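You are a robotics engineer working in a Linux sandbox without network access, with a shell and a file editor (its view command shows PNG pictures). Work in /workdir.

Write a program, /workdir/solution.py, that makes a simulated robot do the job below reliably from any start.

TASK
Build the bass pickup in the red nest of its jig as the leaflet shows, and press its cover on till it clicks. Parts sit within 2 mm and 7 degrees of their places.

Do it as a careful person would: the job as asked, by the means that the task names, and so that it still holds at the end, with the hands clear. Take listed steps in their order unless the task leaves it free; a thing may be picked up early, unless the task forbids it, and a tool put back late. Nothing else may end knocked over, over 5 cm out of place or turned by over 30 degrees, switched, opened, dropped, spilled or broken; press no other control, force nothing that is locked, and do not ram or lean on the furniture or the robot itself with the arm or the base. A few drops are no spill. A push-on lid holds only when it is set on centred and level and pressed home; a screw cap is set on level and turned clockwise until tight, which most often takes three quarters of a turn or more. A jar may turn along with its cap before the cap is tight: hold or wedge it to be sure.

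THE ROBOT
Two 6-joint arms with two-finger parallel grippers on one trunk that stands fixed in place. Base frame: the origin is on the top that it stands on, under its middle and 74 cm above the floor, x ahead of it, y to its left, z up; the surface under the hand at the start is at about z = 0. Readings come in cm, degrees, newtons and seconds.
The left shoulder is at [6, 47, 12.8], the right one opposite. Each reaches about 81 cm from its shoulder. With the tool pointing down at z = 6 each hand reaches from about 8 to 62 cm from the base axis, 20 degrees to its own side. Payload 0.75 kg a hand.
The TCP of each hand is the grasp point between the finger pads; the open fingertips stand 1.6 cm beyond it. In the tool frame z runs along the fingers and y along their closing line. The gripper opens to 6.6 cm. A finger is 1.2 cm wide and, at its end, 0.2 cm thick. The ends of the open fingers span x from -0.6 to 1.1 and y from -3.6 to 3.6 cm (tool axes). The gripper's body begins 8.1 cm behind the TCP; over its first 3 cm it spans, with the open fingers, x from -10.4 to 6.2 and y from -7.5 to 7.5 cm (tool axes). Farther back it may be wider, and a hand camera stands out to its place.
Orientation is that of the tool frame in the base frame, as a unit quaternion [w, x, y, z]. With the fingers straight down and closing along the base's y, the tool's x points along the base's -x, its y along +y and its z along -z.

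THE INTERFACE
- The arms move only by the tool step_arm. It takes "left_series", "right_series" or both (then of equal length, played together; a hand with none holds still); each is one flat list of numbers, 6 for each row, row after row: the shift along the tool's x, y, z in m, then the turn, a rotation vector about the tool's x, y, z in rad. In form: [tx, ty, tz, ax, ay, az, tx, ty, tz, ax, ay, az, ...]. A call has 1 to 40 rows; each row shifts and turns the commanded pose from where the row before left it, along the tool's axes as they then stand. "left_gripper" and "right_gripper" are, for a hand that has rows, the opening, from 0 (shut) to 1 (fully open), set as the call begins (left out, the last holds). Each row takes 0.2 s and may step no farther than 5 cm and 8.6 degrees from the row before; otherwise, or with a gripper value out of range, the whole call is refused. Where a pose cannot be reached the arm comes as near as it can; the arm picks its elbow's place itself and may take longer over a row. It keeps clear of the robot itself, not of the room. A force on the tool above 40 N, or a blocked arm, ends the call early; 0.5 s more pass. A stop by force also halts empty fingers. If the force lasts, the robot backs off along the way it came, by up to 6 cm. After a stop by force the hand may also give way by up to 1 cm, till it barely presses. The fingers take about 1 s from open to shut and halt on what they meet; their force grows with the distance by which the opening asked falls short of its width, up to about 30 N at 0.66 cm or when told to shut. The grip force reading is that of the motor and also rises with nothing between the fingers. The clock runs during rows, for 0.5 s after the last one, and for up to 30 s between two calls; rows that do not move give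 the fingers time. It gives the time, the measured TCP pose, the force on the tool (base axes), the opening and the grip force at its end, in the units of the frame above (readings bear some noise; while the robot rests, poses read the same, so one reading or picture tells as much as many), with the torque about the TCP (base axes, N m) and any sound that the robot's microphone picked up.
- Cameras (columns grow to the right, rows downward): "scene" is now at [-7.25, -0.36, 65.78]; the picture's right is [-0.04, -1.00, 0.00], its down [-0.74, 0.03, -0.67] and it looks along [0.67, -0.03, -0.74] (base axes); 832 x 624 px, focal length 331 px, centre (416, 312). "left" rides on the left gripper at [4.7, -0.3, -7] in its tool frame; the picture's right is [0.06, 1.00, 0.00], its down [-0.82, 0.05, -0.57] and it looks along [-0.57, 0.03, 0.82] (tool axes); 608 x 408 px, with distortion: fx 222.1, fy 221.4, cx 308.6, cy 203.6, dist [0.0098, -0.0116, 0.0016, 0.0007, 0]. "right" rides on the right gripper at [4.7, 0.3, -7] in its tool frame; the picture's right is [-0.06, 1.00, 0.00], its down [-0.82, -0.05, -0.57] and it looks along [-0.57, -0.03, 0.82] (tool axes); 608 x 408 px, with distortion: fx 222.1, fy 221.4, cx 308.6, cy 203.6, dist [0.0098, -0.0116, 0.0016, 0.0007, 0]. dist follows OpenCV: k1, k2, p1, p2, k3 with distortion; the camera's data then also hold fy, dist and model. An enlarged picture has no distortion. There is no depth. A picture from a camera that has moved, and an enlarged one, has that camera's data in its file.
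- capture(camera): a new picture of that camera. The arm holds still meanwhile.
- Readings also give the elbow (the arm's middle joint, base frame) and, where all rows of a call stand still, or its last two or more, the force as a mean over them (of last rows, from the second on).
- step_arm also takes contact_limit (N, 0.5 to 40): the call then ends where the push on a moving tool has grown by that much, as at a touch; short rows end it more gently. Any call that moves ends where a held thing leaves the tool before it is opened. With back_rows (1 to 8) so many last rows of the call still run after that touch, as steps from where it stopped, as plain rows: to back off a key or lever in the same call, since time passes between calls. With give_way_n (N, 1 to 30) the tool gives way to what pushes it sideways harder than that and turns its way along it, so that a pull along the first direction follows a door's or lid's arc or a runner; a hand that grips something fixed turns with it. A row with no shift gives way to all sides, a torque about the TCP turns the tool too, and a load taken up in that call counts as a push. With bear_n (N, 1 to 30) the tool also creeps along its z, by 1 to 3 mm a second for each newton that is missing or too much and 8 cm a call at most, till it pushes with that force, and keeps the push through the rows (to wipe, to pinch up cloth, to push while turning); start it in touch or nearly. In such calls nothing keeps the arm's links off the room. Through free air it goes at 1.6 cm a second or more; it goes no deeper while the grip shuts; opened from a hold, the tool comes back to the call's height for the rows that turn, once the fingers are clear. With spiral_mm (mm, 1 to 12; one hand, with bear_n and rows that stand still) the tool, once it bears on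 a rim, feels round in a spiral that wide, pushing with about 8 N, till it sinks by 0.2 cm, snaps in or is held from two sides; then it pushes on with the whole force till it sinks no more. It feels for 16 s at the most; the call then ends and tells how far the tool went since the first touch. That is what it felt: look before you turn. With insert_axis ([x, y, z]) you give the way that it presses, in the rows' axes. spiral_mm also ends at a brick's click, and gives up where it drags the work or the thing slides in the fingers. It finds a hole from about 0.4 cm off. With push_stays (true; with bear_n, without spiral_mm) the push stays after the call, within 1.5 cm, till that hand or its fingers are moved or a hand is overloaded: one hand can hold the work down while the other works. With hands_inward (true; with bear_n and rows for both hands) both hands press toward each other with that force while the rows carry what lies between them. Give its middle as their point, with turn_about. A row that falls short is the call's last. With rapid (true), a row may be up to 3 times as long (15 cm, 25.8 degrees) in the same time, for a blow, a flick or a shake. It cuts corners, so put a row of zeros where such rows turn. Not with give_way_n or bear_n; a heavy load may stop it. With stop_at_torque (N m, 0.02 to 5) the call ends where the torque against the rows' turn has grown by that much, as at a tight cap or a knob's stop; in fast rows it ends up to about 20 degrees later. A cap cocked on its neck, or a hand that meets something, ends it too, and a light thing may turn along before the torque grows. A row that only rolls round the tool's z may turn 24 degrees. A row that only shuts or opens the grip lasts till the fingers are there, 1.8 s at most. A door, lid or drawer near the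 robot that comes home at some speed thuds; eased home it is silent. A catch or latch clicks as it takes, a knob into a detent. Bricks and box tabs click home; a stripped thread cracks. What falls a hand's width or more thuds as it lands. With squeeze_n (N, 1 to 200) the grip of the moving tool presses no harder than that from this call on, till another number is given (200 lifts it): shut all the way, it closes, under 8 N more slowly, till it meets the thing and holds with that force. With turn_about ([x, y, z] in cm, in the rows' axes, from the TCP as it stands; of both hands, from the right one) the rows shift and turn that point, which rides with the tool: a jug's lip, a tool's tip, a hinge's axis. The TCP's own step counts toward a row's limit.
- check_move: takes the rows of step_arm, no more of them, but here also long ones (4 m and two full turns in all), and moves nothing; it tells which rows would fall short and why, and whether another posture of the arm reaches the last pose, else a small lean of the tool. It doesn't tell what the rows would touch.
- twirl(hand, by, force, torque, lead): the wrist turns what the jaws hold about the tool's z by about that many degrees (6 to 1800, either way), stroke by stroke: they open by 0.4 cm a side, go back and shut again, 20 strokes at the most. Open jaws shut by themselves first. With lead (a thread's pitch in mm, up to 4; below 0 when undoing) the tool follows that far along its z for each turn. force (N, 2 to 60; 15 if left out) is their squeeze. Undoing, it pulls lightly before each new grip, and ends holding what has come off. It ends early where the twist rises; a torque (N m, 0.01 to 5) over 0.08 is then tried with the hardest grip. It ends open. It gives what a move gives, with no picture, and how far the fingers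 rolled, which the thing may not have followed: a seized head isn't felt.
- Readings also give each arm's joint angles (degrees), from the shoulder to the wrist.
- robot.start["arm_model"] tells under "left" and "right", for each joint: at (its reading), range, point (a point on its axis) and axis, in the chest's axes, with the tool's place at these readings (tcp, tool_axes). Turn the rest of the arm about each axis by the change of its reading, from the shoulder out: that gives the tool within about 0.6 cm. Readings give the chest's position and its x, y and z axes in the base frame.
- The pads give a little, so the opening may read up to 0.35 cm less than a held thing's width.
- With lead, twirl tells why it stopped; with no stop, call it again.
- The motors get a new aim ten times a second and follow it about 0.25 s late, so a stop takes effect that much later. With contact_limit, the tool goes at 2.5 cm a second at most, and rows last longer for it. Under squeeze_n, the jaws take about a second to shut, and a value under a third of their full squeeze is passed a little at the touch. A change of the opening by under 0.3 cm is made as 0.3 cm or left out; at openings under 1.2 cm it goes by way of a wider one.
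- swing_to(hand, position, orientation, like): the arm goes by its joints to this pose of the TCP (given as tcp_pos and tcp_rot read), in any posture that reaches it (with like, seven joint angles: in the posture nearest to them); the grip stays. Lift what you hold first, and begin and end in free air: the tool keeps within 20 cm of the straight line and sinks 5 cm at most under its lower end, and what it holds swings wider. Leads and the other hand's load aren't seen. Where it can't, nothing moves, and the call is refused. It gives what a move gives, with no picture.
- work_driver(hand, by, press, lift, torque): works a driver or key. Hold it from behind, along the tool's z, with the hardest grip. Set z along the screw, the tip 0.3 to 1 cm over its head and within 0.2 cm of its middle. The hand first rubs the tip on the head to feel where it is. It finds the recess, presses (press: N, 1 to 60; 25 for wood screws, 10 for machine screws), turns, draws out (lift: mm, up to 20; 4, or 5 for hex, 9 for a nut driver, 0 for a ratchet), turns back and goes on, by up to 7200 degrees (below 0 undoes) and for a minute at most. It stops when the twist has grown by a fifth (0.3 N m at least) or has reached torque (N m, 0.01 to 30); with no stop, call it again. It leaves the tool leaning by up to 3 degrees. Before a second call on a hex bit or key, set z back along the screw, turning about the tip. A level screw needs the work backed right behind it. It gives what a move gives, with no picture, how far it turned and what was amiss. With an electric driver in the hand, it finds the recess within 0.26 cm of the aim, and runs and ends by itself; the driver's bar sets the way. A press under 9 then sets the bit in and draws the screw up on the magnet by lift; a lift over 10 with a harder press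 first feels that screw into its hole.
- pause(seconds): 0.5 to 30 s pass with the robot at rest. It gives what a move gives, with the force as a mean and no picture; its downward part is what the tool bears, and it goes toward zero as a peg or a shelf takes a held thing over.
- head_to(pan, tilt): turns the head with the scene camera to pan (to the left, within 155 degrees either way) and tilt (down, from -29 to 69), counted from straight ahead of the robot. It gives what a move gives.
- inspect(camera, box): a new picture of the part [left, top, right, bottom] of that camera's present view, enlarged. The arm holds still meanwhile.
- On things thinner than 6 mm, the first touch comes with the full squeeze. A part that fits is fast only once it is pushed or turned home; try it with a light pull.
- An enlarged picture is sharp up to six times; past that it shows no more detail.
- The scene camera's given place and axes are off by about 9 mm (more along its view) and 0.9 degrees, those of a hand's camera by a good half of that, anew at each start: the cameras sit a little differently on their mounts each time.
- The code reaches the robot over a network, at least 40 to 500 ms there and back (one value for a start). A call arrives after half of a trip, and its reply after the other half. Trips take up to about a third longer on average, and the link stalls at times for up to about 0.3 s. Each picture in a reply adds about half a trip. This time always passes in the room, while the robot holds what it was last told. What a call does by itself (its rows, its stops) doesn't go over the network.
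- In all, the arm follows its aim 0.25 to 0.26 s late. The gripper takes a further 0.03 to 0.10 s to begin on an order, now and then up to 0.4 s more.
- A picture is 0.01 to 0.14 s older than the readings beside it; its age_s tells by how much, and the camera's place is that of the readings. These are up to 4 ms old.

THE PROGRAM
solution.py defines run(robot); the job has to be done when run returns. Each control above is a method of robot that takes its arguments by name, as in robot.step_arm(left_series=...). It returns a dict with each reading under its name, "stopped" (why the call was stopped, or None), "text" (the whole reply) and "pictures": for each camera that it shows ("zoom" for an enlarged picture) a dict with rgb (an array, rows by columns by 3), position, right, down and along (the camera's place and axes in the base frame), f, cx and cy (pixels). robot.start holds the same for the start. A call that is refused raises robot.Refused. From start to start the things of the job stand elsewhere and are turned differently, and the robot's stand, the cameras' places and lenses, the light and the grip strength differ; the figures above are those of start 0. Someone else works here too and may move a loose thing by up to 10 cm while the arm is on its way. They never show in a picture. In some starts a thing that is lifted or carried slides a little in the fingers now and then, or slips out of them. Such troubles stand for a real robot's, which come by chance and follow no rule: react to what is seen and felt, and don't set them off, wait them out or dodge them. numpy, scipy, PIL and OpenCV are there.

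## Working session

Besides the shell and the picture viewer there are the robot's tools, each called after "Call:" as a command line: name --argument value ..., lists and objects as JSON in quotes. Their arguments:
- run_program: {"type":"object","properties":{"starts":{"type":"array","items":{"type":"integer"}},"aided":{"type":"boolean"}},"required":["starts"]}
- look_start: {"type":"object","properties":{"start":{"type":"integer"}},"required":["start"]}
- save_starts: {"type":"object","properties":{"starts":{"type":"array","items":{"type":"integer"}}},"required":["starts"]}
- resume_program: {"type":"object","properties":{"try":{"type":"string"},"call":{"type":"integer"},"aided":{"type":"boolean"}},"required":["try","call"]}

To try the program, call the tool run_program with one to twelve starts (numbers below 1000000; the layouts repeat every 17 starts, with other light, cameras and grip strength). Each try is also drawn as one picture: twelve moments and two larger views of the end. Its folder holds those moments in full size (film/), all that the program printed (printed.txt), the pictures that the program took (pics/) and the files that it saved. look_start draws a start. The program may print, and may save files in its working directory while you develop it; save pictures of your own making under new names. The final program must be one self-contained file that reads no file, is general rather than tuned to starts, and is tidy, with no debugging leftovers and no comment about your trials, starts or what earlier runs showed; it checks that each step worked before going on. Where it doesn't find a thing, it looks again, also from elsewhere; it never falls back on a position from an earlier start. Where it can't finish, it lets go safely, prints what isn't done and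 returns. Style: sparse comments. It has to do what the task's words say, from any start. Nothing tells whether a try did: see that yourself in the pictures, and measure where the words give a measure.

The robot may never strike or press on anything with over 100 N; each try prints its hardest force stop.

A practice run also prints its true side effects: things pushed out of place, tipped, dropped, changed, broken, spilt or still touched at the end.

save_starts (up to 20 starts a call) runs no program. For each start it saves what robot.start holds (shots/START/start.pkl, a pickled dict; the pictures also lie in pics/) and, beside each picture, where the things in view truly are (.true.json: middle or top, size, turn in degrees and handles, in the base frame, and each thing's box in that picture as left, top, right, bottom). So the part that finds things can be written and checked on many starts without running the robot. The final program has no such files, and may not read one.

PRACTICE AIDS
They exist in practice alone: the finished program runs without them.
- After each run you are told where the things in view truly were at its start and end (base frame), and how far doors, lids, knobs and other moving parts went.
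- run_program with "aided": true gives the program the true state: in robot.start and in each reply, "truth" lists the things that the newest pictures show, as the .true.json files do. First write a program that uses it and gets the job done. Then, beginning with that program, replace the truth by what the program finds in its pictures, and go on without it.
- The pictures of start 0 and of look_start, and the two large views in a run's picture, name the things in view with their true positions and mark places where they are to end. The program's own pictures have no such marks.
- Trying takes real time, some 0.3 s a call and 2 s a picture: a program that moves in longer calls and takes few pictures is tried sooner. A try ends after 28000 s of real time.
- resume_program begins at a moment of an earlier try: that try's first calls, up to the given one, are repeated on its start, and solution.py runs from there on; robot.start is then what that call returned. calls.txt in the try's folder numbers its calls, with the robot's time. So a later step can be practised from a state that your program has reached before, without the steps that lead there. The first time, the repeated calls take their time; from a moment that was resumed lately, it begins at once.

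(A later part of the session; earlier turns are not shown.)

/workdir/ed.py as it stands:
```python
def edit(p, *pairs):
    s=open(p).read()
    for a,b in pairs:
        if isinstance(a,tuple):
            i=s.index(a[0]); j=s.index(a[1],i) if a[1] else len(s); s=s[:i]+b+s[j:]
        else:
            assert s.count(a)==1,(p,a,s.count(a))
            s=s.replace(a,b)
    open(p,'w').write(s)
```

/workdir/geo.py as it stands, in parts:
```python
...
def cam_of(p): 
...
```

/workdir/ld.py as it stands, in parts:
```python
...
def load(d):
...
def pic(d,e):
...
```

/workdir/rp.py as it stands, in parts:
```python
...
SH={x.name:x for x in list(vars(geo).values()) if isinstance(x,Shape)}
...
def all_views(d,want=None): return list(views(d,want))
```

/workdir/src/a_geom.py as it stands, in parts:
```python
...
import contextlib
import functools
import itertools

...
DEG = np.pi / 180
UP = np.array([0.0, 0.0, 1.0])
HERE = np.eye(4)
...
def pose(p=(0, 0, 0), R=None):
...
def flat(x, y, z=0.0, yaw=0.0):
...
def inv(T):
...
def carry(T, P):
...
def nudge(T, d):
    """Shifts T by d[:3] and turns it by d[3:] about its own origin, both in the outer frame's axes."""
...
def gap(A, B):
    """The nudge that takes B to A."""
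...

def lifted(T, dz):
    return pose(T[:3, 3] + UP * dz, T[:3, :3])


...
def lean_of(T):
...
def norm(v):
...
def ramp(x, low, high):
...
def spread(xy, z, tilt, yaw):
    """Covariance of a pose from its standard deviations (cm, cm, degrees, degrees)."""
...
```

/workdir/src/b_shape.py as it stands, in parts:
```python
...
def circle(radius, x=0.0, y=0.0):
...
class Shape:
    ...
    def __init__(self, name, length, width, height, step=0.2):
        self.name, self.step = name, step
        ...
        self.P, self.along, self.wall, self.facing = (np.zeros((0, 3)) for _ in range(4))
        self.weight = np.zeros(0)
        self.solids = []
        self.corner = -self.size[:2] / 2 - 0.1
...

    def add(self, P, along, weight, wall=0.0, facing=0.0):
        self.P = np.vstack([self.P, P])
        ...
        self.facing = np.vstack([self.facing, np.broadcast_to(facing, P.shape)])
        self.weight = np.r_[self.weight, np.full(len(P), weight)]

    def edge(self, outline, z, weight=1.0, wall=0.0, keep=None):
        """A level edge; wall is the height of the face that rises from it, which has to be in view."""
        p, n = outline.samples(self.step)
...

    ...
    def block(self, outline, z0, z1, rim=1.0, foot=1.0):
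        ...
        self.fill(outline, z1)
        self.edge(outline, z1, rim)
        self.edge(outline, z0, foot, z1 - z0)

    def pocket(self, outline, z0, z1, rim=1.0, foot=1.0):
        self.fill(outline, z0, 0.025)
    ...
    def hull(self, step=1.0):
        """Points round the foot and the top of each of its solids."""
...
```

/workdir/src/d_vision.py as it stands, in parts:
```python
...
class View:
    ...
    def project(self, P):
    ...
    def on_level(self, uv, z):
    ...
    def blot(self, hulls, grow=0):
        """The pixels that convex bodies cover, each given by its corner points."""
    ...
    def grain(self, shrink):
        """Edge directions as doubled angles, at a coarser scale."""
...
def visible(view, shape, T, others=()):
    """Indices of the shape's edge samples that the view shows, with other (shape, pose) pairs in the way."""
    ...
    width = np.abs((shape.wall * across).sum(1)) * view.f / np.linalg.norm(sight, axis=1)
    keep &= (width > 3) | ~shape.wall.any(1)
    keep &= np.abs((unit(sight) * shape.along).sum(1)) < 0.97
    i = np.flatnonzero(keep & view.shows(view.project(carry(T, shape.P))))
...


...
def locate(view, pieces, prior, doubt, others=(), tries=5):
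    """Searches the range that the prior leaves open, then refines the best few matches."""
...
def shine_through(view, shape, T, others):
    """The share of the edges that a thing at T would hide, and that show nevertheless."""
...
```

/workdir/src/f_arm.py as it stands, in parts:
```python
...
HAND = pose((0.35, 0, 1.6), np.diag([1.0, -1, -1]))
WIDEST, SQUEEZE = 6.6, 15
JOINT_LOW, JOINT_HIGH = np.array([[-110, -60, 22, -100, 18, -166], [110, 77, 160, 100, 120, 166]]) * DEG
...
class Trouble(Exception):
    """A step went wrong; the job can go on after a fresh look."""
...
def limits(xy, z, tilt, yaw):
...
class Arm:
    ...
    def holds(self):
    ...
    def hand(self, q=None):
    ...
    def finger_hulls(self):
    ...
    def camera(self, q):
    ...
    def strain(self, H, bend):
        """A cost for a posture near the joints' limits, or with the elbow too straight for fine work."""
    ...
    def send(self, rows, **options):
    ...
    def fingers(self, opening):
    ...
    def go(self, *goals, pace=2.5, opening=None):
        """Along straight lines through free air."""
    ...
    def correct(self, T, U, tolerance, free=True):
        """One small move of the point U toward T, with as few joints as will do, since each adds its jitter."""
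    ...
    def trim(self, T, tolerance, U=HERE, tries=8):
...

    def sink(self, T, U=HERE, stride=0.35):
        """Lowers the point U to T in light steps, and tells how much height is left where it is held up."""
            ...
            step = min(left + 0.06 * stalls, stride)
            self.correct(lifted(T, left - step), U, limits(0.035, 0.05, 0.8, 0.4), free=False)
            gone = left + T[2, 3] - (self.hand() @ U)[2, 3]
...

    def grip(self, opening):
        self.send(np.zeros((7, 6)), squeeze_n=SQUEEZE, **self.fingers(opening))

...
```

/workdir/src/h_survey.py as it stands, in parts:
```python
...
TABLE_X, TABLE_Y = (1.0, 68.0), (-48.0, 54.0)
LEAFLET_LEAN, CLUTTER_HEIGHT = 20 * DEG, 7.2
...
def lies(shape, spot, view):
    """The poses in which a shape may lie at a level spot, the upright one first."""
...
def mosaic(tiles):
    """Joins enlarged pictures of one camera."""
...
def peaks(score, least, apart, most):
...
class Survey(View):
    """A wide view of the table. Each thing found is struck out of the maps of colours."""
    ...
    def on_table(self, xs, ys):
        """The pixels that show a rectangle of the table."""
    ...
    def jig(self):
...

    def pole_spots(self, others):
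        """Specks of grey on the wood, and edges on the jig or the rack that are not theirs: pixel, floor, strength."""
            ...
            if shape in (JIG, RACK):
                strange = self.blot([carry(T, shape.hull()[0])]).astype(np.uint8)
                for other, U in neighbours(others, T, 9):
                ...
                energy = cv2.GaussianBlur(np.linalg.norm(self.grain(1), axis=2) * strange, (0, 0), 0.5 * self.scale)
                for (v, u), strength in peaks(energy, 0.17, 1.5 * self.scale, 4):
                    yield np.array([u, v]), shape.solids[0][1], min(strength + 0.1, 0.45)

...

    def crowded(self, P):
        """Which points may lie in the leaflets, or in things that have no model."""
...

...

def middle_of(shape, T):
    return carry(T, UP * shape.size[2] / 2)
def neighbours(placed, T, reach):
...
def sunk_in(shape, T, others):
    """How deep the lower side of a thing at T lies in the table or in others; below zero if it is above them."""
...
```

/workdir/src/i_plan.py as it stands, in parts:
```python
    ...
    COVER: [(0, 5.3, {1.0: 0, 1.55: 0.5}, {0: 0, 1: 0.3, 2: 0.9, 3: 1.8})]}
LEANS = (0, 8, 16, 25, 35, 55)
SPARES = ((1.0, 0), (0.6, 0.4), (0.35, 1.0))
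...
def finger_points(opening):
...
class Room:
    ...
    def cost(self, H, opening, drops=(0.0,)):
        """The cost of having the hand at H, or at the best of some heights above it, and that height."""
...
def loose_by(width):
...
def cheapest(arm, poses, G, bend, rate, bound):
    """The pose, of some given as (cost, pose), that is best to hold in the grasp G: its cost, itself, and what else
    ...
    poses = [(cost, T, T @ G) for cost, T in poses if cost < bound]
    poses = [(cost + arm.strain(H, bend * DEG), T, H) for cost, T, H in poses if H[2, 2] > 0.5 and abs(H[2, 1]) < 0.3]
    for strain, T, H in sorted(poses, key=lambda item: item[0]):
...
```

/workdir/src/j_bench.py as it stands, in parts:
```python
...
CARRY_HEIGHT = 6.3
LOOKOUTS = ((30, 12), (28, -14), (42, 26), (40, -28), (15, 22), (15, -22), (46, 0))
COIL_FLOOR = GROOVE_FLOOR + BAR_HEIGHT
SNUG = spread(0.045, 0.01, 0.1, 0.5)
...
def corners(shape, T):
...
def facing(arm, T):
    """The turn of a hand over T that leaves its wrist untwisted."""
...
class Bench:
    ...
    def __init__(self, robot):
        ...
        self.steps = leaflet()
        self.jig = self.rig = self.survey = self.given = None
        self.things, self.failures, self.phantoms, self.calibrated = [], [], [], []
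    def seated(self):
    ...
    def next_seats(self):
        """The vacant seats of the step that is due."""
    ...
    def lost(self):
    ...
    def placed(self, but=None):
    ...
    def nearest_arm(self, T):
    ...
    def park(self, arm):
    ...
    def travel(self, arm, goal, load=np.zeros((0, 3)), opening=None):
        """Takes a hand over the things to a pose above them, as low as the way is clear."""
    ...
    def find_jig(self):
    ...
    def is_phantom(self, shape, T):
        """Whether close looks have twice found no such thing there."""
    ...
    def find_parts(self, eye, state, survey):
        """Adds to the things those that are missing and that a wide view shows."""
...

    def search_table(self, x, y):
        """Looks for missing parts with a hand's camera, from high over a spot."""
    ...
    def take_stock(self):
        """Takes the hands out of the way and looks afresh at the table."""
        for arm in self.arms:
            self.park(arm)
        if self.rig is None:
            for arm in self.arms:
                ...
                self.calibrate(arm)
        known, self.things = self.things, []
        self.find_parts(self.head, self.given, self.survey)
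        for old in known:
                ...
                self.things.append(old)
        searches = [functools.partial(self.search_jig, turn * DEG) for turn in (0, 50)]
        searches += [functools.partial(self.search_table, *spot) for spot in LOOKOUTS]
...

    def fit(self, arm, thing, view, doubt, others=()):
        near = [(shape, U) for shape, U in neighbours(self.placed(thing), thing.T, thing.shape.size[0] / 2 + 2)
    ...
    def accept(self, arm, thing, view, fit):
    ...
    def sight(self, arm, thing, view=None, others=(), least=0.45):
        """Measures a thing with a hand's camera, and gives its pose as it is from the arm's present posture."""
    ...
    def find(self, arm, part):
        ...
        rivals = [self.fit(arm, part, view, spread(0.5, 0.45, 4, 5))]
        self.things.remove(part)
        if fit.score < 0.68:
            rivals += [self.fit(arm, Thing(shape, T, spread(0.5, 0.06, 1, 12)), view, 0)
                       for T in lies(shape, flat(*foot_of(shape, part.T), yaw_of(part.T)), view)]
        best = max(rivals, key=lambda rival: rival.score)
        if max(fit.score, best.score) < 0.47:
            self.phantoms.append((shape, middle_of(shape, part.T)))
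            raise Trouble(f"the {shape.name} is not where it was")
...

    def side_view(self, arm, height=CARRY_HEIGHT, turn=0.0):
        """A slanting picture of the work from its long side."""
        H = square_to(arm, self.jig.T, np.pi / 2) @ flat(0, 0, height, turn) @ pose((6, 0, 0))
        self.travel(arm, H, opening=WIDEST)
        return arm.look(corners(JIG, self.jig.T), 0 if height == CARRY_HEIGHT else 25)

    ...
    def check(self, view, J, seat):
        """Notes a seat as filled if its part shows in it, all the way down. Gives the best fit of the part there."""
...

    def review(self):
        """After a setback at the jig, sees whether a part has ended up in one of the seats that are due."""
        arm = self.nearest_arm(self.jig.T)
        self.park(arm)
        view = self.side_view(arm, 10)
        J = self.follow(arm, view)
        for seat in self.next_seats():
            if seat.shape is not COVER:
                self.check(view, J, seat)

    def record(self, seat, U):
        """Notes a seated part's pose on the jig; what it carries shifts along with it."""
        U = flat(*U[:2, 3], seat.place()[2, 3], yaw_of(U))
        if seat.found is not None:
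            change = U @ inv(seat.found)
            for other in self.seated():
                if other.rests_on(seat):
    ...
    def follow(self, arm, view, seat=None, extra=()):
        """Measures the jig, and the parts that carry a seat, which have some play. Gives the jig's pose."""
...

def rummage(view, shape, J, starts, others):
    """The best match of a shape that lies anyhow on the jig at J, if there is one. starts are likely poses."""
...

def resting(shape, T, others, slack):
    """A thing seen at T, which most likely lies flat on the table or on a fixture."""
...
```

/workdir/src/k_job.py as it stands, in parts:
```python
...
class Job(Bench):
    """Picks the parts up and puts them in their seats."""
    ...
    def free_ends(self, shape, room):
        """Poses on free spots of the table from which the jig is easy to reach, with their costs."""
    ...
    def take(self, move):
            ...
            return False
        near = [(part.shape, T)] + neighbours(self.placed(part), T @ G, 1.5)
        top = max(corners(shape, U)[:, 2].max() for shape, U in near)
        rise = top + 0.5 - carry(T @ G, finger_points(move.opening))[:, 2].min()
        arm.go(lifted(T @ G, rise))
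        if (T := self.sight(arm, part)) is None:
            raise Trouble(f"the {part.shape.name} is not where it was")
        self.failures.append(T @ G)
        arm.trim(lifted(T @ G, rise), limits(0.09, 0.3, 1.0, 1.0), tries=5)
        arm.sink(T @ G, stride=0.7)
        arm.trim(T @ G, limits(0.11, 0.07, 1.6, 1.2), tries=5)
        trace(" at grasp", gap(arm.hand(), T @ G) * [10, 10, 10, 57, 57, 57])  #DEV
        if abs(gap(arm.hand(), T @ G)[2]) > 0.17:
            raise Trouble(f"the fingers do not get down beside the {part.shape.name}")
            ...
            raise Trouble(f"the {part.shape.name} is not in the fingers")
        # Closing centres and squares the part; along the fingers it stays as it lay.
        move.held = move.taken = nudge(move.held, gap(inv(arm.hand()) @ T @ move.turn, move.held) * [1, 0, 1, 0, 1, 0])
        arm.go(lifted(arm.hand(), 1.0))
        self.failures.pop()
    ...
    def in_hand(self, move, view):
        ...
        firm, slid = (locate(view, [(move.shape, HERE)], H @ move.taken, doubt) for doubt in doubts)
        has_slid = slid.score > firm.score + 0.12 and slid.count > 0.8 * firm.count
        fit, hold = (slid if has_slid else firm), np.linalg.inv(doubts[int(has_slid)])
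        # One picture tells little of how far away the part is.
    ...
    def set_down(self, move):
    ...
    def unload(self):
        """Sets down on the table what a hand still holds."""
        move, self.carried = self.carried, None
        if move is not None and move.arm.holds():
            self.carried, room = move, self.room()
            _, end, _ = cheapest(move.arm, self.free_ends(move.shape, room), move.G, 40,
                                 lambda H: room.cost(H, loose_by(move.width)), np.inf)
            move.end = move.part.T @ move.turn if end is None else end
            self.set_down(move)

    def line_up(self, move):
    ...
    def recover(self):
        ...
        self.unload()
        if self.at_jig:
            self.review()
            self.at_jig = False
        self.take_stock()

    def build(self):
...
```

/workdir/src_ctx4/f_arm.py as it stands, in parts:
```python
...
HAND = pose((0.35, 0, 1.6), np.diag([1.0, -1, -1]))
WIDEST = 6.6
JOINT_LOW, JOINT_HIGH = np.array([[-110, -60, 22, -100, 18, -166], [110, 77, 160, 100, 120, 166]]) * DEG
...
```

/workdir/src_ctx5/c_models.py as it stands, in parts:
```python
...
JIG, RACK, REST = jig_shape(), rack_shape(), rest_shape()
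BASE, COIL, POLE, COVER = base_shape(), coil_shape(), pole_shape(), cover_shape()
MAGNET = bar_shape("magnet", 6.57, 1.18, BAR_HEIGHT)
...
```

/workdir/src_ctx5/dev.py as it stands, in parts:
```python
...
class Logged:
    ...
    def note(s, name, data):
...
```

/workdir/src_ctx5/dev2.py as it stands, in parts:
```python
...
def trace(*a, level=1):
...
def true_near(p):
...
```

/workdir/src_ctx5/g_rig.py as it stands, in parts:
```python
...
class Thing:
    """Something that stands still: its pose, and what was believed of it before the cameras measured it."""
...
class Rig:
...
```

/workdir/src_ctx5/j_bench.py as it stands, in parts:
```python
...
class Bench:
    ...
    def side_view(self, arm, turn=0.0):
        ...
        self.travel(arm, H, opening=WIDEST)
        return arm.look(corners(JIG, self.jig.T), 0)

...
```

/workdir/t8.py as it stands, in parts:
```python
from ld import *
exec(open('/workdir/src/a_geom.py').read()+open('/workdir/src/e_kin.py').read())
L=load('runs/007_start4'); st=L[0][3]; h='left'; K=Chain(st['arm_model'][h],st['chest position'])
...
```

```bash
cd /workdir && python3 - <<'E'
from ed import edit
edit('src/a_geom.py',('''def lifted(T, dz):
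    return pose(T[:3, 3] + UP * dz, T[:3, :3])''','''def lifted(T, dz, way=UP):
    return pose(T[:3, 3] + way * dz / way[2], T[:3, :3])'''))
edit('src/b_shape.py',
('''        """A level edge; wall is the height of the face that rises from it, which has to be in view."""''','''        """A level edge; wall is the height of the face that rises from it, or below zero hangs from it."""'''),
('''        self.edge(outline, z1, rim)
        self.edge(outline, z0, foot, z1 - z0)

    def pocket''','''        self.edge(outline, z1, rim, (z0 - z1) * (foot > 0))
        self.edge(outline, z0, foot, z1 - z0)

    def pocket'''),
('''        self.weight = np.zeros(0)
''','''        self.weight, self.outer = np.zeros(0), np.zeros(0, bool)
'''),
('''    def add(self, P, along, weight, wall=0.0, facing=0.0):''','''    def add(self, P, along, weight, wall=0.0, facing=0.0, outer=False):'''),
('''        self.weight = np.r_[self.weight, np.full(len(P), weight)]
''','''        self.weight = np.r_[self.weight, np.full(len(P), weight)]
        self.outer = np.r_[self.outer, np.full(len(P), outer)]
'''))
E
git diff --stat 2>/dev/null; sed -n 55,100p src/b_shape.py
```

```text
        self.corner = -self.size[:2] / 2 - 0.1
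        axes = [np.arange(c, -c, self.CELL) + self.CELL / 2 for c in self.corner]
        self.grid = np.stack(np.meshgrid(*axes, indexing="ij"), -1)
        self.top = np.full(self.grid.shape[:2], -99.0)

    def add(self, P, along, weight, wall=0.0, facing=0.0, outer=False):
        self.P = np.vstack([self.P, P])
        self.along = np.vstack([self.along, np.broadcast_to(along, P.shape)])
        self.wall = np.vstack([self.wall, np.broadcast_to(wall, P.shape)])
        self.facing = np.vstack([self.facing, np.broadcast_to(facing, P.shape)])
        self.weight = np.r_[self.weight, np.full(len(P), weight)]
        self.outer = np.r_[self.outer, np.full(len(P), outer)]

    def edge(self, outline, z, weight=1.0, wall=0.0, keep=None):
        """A level edge; wall is the height of the face that rises from it, or below zero hangs from it."""
        p, n = outline.samples(self.step)
        if keep is not None:
            p, n = p[keep(p)], n[keep(p)]
        if weight > 0:
            self.add(np.c_[p, np.full(len(p), z)], np.c_[-n[:, 1], n[:, 0], np.zeros(len(p))], weight, UP * wall)

    def uprights(self, outline, z0, z1, weight=1.0):
        """Sharp upright edges, or the lines where round walls turn out of view."""
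        p, n = outline.corners(9 if outline.radius > 0 else 1)
        for z in np.linspace(z0 + 0.08, z1 - 0.08, max(2, round((z1 - z0) / self.step))):
            self.add(np.c_[p, np.full(len(p), z)], UP, weight, facing=np.c_[n, np.zeros(len(p))] * (outline.radius > 0))

    def fill(self, outline, z, margin=-0.025):
        self.top[outline.distance(self.grid) < margin] = z

    def block(self, outline, z0, z1, rim=1.0, foot=1.0):
        self.solids.append((outline, z1))
        self.fill(outline, z1)
        self.edge(outline, z1, rim, (z0 - z1) * (foot > 0))
        self.edge(outline, z0, foot, z1 - z0)

    def pocket(self, outline, z0, z1, rim=1.0, foot=1.0):
        self.fill(outline, z0, 0.025)
        self.edge(outline, z1, rim)
        self.edge(outline, z0, foot, z1 - z0)

    def distance(self, P):
        """How far points (in this thing's frame) are from its bulk; below zero inside it."""
        return np.min([np.maximum(outline.distance(P[..., :2]), np.abs(P[..., 2] - top / 2) - top / 2)
                       for outline, top in self.solids], 0)
```

```bash
cd /workdir && python3 - <<'E'
from ed import edit
edit('src/b_shape.py',
('''        self.weight, self.outer = np.zeros(0), np.zeros(0, bool)
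''','''        self.weight = np.zeros(0)
'''),(", outer=False",""),('''        self.outer = np.r_[self.outer, np.full(len(P), outer)]
''',''))
edit('src/d_vision.py',
('''    keep &= (width > 3) | ~shape.wall.any(1)
''','''    # A wall that shows as a mere sliver gives one edge: its outer side.
    faces_eye = (np.cross(shape.along, UP) * sight).sum(1) > 0
    keep &= (width > 3) | np.where(faces_eye, shape.wall[:, 2] >= 0, shape.wall[:, 2] <= 0)
'''))
E
cat > t10.py <<'E'
from rp import *
import collections
for d in sorted(glob.glob('runs/017_start1[06]'))+['runs/016_start0']:
  res=collections.defaultdict(list)
  for v in all_views(d):
    for f in v.fits:
        if f['shape'] in('pole piece',) or f['score']<0.45: continue
        if f['shape'] in ('jig','base plate','coil') and v.n%3: continue
        v.camera=f['camera']; a=locate(v,[(SH[f['shape']],HERE)],f['prior'],f['doubt'],[(SH[n],U) for n,U in f['others']])
        res[f['shape']].append((f['score'],a.score))
        if d.endswith('16') and f['shape']=='spacer' and not f['others']: print(v.n,round(a.score,2),end='; ')
  print(d,{k:np.mean(A,0).round(3).tolist() for k,A in res.items()})
E
python3 t10.py
```

```text
runs/017_start10 {'jig': [0.887, 0.886], 'base plate': [0.763, 0.757], 'magnet': [0.884, 0.863], 'spacer': [0.932, 0.931], 'coil': [0.824, 0.83], 'cover': [0.894, 0.895]}
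121 0.94; 123 0.89; 125 0.87; 145 0.92; 145 0.94; 147 0.85; 155 0.84; 157 0.8; 166 0.94; 166 0.97; 178 0.93; 178 0.96; 180 0.91; 188 0.85; 198 0.82; 198 0.92; 200 0.93; 217 0.91; 219 0.74; 221 0.86; 241 0.92; 241 0.95; 243 0.9; 252 0.92; 254 0.93; 256 0.87; 276 0.93; 276 0.95; 278 0.9; 290 0.63; 292 0.81; 294 0.72; 314 0.94; 314 0.94; 316 0.9; 329 0.76; 331 0.84; runs/017_start16 {'jig': [0.839, 0.841], 'base plate': [0.75, 0.748], 'magnet': [0.873, 0.845], 'spacer': [0.854, 0.859], 'coil': [0.816, 0.821], 'cover': [0.882, 0.881]}
runs/016_start0 {'jig': [0.868, 0.864], 'base plate': [0.782, 0.775], 'magnet': [0.876, 0.865], 'spacer': [0.909, 0.909], 'coil': [0.795, 0.802], 'cover': [0.671, 0.867]}
```

```bash
cd /workdir && python3 - <<'E'
from ed import edit
edit('src/f_arm.py',
('''    def sink(self, T, U=HERE, stride=0.35):''','''    def sink(self, T, U=HERE, stride=0.35, way=UP):'''),
('''self.correct(lifted(T, left - step), U,''','''self.correct(lifted(T, left - step, way), U,'''),
('''    def grip(self, opening):
        self.send(np.zeros((7, 6)), squeeze_n=SQUEEZE, **self.fingers(opening))''','''    def grip(self, opening, squeeze=15):
        self.send(np.zeros((7, 6)), squeeze_n=squeeze, **self.fingers(opening))'''),
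("WIDEST, SQUEEZE = 6.6, 15","WIDEST = 6.6"))
edit('src/i_plan.py',
('''    poses = [(cost + arm.strain(H, bend * DEG), T, H) for cost, T, H in poses if H[2, 2] > 0.5 and abs(H[2, 1]) < 0.3]''',
'''    poses = [(cost + 3 * abs(H[2, 1]) + arm.strain(H, bend * DEG), T, H) for cost, T, H in poses if H[2, 2] > 0.5]'''),
('''LEANS = (0,''','''SQUEEZES = {BASE: 30, COIL: 24, MAGNET: 24}
LEANS = (0,'''))
edit('src/k_job.py',
(('        near = [(part.shape, T)]','        trace(" at grasp"'),'''        near = [(part.shape, T)] + neighbours(self.placed(part), T @ G, 1.5)
        top = max(corners(shape, U)[:, 2].max() for shape, U in near)
        rise = top + 0.5 - carry(T @ G, finger_points(move.opening))[:, 2].min()
        way = UP - (T @ G)[2, 1] * (T @ G)[:3, 1]
        arm.go(lifted(T @ G, rise, way))
        if (T := self.sight(arm, part)) is None:
            raise Trouble(f"the {part.shape.name} is not where it was")
        self.failures.append(T @ G)
        arm.trim(lifted(T @ G, rise, way), limits(0.09, 0.3, 1.0, 1.0), tries=5)
        arm.sink(T @ G, stride=0.7, way=way)
        arm.trim(T @ G, limits(0.11, 0.07, 1.6, 1.2), tries=5)
'''),
('''        self.things.remove(part)
        arm.grip(0)
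''','''        self.things.remove(part)
        # Closing centres and squares the part; along the fingers it stays as it lay.
        move.held = move.taken = nudge(move.held, gap(inv(arm.hand()) @ T @ move.turn, move.held) * [1, 0, 1, 0, 1, 0])
        before = arm.hand()
        arm.grip(0, SQUEEZES.get(part.shape, 15))
        move.play = np.hypot(move.play, gap(inv(before) @ arm.hand(), HERE) * [0.7, 0, 0.7, 0, 0.7, 0])
'''),
('''        # Closing centres and squares the part; along the fingers it stays as it lay.
        move.held = move.taken = nudge(move.held, gap(inv(arm.hand()) @ T @ move.turn, move.held) * [1, 0, 1, 0, 1, 0])
        arm.go(lifted(arm.hand(), 1.0))''','''        arm.go(lifted(arm.hand(), 1.0))'''),
('''        has_slid = slid.score > firm.score + 0.12 and slid.count > 0.8 * firm.count
''','''        rise = (carry(slid.T @ move.G, 0.4 * UP) - carry(firm.T @ move.G, 0.4 * UP))[2]
        has_slid = slid.score > firm.score + 0.12 and slid.count > 0.8 * firm.count and rise < 0.15
'''),
('''        move, self.carried = self.carried, None
        if move is not None and move.arm.holds():
            self.carried, room = move, self.room()
            _, end, _ = cheapest(move.arm, self.free_ends(move.shape, room), move.G, 40,
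                                 lambda H: room.cost(H, loose_by(move.width)), np.inf)
            move.end = move.part.T @ move.turn if end is None else end
            self.set_down(move)
''','''        if (move := self.carried) is not None:
            move.arm.go(lifted(move.arm.hand(), 1.0))
            if move.arm.holds():
                room = self.room()
                _, end, _ = cheapest(move.arm, self.free_ends(move.shape, room), move.G, 40,
                                     lambda H: room.cost(H, loose_by(move.width)), np.inf)
                move.end = move.part.T @ move.turn if end is None else end
                self.set_down(move)
            else:
                self.carried, self.lost_at = None, move.arm.hand()
'''),
('''        if self.at_jig:
            self.review()
            self.at_jig = False
        self.take_stock()
''','''        astray = self.review() if self.at_jig else []
        self.at_jig = False
        self.take_stock(astray)
'''))
edit('src/j_bench.py',
(('LOOKOUTS =','COIL_FLOOR'),'''LOOKOUTS = ((22, 14, 180), (22, -14, 180), (39, 22, 180), (39, -22, 180), (32, 4, 90), (32, -4, -90), (30, 28, 90), (30, -28, -90))
'''),
("self.jig = self.rig = self.survey = self.given = None","self.jig = self.rig = self.survey = self.given = self.lost_at = None"),
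(('    def search_table(','        for arm in self.arms:\n            self.park(arm)\n        if self.rig'),'''    def search(self, x, y, height, yaw):
        """Looks for missing parts with a hand's camera, from high over a spot."""
        arm = self.nearest_arm(flat(x, y))
        self.travel(arm, flat(x, y, height, yaw), opening=WIDEST)
        size = np.array(arm.lens["rgb"].shape[1::-1])
        boxes = [np.r_[size * low, size * np.add(low, 0.42)] for low in itertools.product((0.1, 0.48), (0, 0.38))]
        tiles = [self.robot.inspect(camera=arm.side, box=box.astype(int).tolist())["pictures"]["zoom"] for box in boxes]
        note("tiles", side=arm.side, camera=arm.camera(arm.q), hulls=arm.finger_hulls(), placed=[(s.name, U) for s, U in self.placed()], lost=[s.name for s in self.lost()])  #DEV
        survey = Survey(mosaic(tiles), arm.camera(arm.q), arm.finger_hulls())
        self.find_parts(arm, arm.q, survey)
        for shape in self.lost():
            fit = survey.rummage(shape, self.placed(), lambda spot: not self.survey.in_leaflet(spot[None])[0])
            if fit is not None and not self.is_phantom(shape, fit.T):
                self.things.append(resting(shape, fit.T, self.placed(), 0.2))
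                self.accept(arm, self.things[-1], survey, fit)

    def lookouts(self):
        """Poses to search from: over where a part left the hand, over the jig, and all over the table."""
        spots = [T for T in (self.lost_at, self.jig.T) if T is not None]
        near = [(*T[:2, 3], 14, facing(self.nearest_arm(T), T) + turn * DEG) for T in spots for turn in (45, -45)]
        far = [(x, y, 20, yaw * DEG) for x, y, yaw in LOOKOUTS]
        return near + far if self.seated() or self.lost_at is not None else far + near

    def take_stock(self, sure):
        """Takes the hands out of the way and finds anew all things but those that are sure."""
'''),
("        known, self.things = self.things, []\n","        known, self.things = self.things, sure\n"),
(('        searches = [functools','    def fit(self'),'''        for lookout in self.lookouts():
            if self.lost():
                self.search(*lookout)
        self.phantoms, self.lost_at = [] if self.lost() else self.phantoms, None

'''),
(('    def review(self):','    def record('),'''    def review(self):
        """After a setback at the jig, sees which of the seats that are due are filled. Gives parts that lie astray there."""
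        arm, astray = self.nearest_arm(self.jig.T), []
        self.park(arm)
        view = self.side_view(arm, 9)
        J = self.follow(arm, view)
        for seat in self.next_seats():
            fit, built = self.check(view, J, seat), self.built(J)
            if seat.shape is COVER:
                seat.found = None
            shown = fit.score - shine_through(view, seat.shape, fit.T, built) / 2
            if seat.found is None and shown > 0.55 and sunk_in(seat.shape, fit.T, built) < 0.15 and not astray:
                astray.append(Thing(seat.shape, fit.T, spread(0.1, 0.15, 2, 2)))
        return astray

'''),
(('def rummage(view','def resting('),''),
("def side_view(self, arm, height=CARRY_HEIGHT, turn=0.0):","def side_view(self, arm, height=CARRY_HEIGHT):"),
("flat(0, 0, height, turn) @ pose((6, 0, 0))","pose((6, 0, height))"),
("corners(JIG, self.jig.T), 0 if height == CARRY_HEIGHT else 25)","corners(JIG, self.jig.T), 0)"))
edit('src/h_survey.py',
(('                strange = self.blot([carry(T, shape.hull()[0])])','                for (v, u), strength'),'''                strange = self.blot([carry(T, shape.hull()[0])]) & ~self.known_edges(neighbours(others, T, 9))
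                energy = cv2.GaussianBlur(np.linalg.norm(self.grain(1), axis=2) * strange, (0, 0), 0.5 * self.scale)
'''),
('''    def pole_spots(self, others):''','''    def known_edges(self, others):
        mask = np.zeros(self.free.shape, np.uint8)
        for k, (shape, T) in enumerate(others):
            i = visible(self, shape, T, neighbours(others[:k] + others[k + 1:], T, 7))
            for u, v in self.project(carry(T, shape.P[i])).astype(int).tolist():
                cv2.circle(mask, (u, v), int(0.17 * self.scale), 1, -1)
        return mask > 0

    def rummage(self, shape, others, allowed):
        """The best match of a shape, lying anyhow, with the edges that the other things do not account for."""
        view = copy.copy(self)
        view.free, view.grains = self.on_table(TABLE_X, TABLE_Y) & ~self.known_edges(others), {}
        strength = ramp(np.linalg.norm(view.grain(1), axis=2), 0.25, 0.7)
        strength = cv2.GaussianBlur(strength, (0, 0), max(0.2 * shape.size[0], 0.5) * self.scale)
        pixels = [cell[::-1] for cell, _ in peaks(strength, 0.02, (0.25 * shape.size[0] + 1) * self.scale, 40)]
        found = []
        for uv in [uv for uv in pixels if allowed(self.on_level(uv, 1.0))][:7]:
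            near = neighbours(others, pose(self.on_level(uv, 1.0)), shape.size[0] / 2 + 3)
            for yaw in [0] if shape is POLE else np.arange(9) * np.pi / 9:
                for T in lies(shape, flat(*self.on_level(uv, 1.0)[:2], 0, yaw), self):
                    for _ in range(2):
                        T = lifted(T, sunk_in(shape, T, near))
                        T[:3, 3] += self.on_level(uv, middle_of(shape, T)[2]) - middle_of(shape, T)
                    fit = locate(view, [(shape, HERE)], T, spread(0.4 + 0.09 * shape.size[0], 0.5, 8, 9), near, 2)
                    if fit.score > 0.45 and fit.count > 0.55 * len(visible(self, shape, fit.T)) and sunk_in(shape, fit.T, near) < 0.3:
                        found.append((fit.score - shine_through(self, shape, fit.T, near) / 2, fit))
        evidence, fit = max(found, key=lambda item: item[0], default=(0, None))
        trace("rummage", shape.name, evidence, *([fit.score, fit.T[:3, 3], true_near(middle_of(shape, fit.T))] if fit else []))  #DEV
        return fit if evidence > 0.5 else None

    def pole_spots(self, others):'''),
(('    def crowded(self, P):','def middle_of'),'''    def covers(self, mask, P):
        u = np.clip(self.project(P), 0, self.size - 1).astype(int)
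        return mask[u[:, 1], u[:, 0]]

    def in_leaflet(self, P):
        behind = P * [1, 1, 0] - np.outer(P[:, 2], [np.tan(LEAFLET_LEAN), 0, 0]) + [0.7, 0, 0]
        behind[:, 0] = np.minimum(behind[:, 0], TABLE_X[1] - 2)
        return self.covers(self.paper, behind)

    def crowded(self, P):
        """Which points may lie in the leaflets, or in things that have no model."""
        low = (P[:, 2] < CLUTTER_HEIGHT) & self.covers(self.marked, P) & self.covers(self.marked, P * [1, 1, 0])
        return low | self.in_leaflet(P)


'''))
edit('src/a_geom.py', ("import functools\n","import copy\nimport functools\n"))
E
python3 build.py; cat > t10.py <<'E'
# rummage on scene mosaics
from sv import *
import geo
geo.trace=lambda *a,level=1: print('   ',*[np.round(x,2) if isinstance(x,(float,np.ndarray)) else x for x in a]) if level<2 else None
geo.true_near=lambda p:''; geo.note=lambda *a,**k:None
import pickle
class R: pass
for d,k in (('runs/017_start5',1),('runs/017_start1',0)):
    s=int(d.split('start')[1])%17
    rb=R(); rb.start=pickle.load(open(f'shots/{s}/start.pkl','rb')); job=Job(rb); job.rig=Rig([job.head,*job.arms])
    L=load(d); T=[pic(d,e) for e in [e for e in L if e[1]=='inspect' and e[2]['camera']=='scene'][6*k:6*k+6]]
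    job.given=cam_of(T[0]); job.survey=Survey(mosaic(T),job.given); job.find_jig(); job.find_parts(job.head,job.given,job.survey)
    for sh in job.lost():
        t0=time.time(); f=job.survey.rummage(sh,job.placed(),lambda p: not job.survey.in_leaflet(p[None])[0] and norm(p[:2]-[32,0])<18); print(time.time()-t0, f and np.degrees(lean_of(f.T)))
E
python3 t10.py
```

```text
2082 lines
    found rack 1 of 1 [ 26.5 -17.1   0.1   0.9]
    found base plate 0 of 1
    found cover 1 of 1 [ 13.5 -29.    0.    0.9]
    found coil 2 of 2 [31.6 27.1 -0.   0.9] [34.8 19.4 -0.1  0.9]
    found rest 1 of 1 [24.7 18.9 -0.1  0.7]
    found magnet 1 of 1 [18.8 13.3 -0.   0.9]
    found spacer 2 of 2 [ 15.5 -14.1  -0.    0.8] [ 26.8 -31.   -0.1   0.8]
    found pole piece 7 of 8 [41.1 13.5  0.   0.8] [42.2  7.4  0.   0.8] [44.8 -6.8  0.   0.7] [25.3  1.7 -0.   0.7] [21.2 -7.1  0.   0.7] [17.  -7.7  0.   0.6] [13.5  0.9  0.   0.6]
    rummage base plate 0.76 0.88 [28.81 10.76  0.94] 
3.601369857788086 21.72063872628119
    rummage pole piece 0.73 0.73 [28.44  5.73  0.31] 
2.7735016345977783 91.72195191967032
    found rack 1 of 1 [ 26.8 -22.    0.1   0.9]
    found base plate 1 of 1 [38.8  6.9  0.5  0.8]
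    found cover 1 of 1 [ 45.  -14.8  -0.    0.8]
    found coil 2 of 2 [33.5 25.4 -0.1  0.9] [7.7 0.2 0.1 0.8]
    found rest 1 of 1 [24.7 14.  -0.1  0.7]
    found magnet 1 of 1 [36.8 12.1 -0.1  0.9]
    found spacer 2 of 2 [ 13.7 -10.   -0.    0.9] [ 35.6 -26.6   0.3   0.9]
    found pole piece 7 of 8 [ 47.2 -22.1   0.    0.7] [21.7  3.8  0.   0.7] [ 28.8 -35.    0.    0.6] [44.6 -3.9  0.   0.7] [ 22.8 -11.   -0.    0.6] [ 15.5 -16.1  -0.    0.6] [14.4 -0.9  0.   0.5]
    rummage pole piece 0
1.5199337005615234 None
```

```bash
cd /workdir && ls && wc -l src/*.py solution.py && ls runs | tail -20
```

```text
ba.py
build.py
c_models_old.py
c_models_param.py
cal.pkl
d1.py
d10.py
d11.py
d12.py
d13.py
d14.py
d15.py
d16.py
d2.py
d3.py
d4.py
d5.py
d6.py
d7.py
d8.py
d9.py
ed.py
fing.pkl
geo.py
jigfit.pkl
kin.py
ld.py
par.pkl
pics
pl.py
rp.py
runs
shots
solution.py
src
src_ctx4
src_ctx5
src_old
st.py
start0
sv.py
t1.py
t10.py
t2.py
t3.py
t4.py
t5.py
t6.py
t7.py
t8.py
t9.py
tl.py
tl.txt
v
vf.py
   109 src/a_geom.py
   125 src/b_shape.py
   127 src/c_models.py
   230 src/d_vision.py
    21 src/dev.py
    24 src/dev2.py
    10 src/e1.py
    42 src/e2.py
    35 src/e3.py
    42 src/e4.py
    14 src/e5.py
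    12 src/e6.py
    57 src/e_kin.py
    26 src/exp_base.py
   251 src/f_arm.py
    83 src/g_rig.py
   266 src/h_survey.py
   149 src/i_plan.py
   348 src/j_bench.py
   292 src/k_job.py
  2082 solution.py
  4345 total
008_start0
009_start0
010_start0
011_start0
012_start0
013_start0
014_start0
014_start17
015_start0
015_start10
015_start2
015_start4
016_start0
016_start10
016_start2
016_start4
017_start1
017_start10
017_start16
017_start5
```

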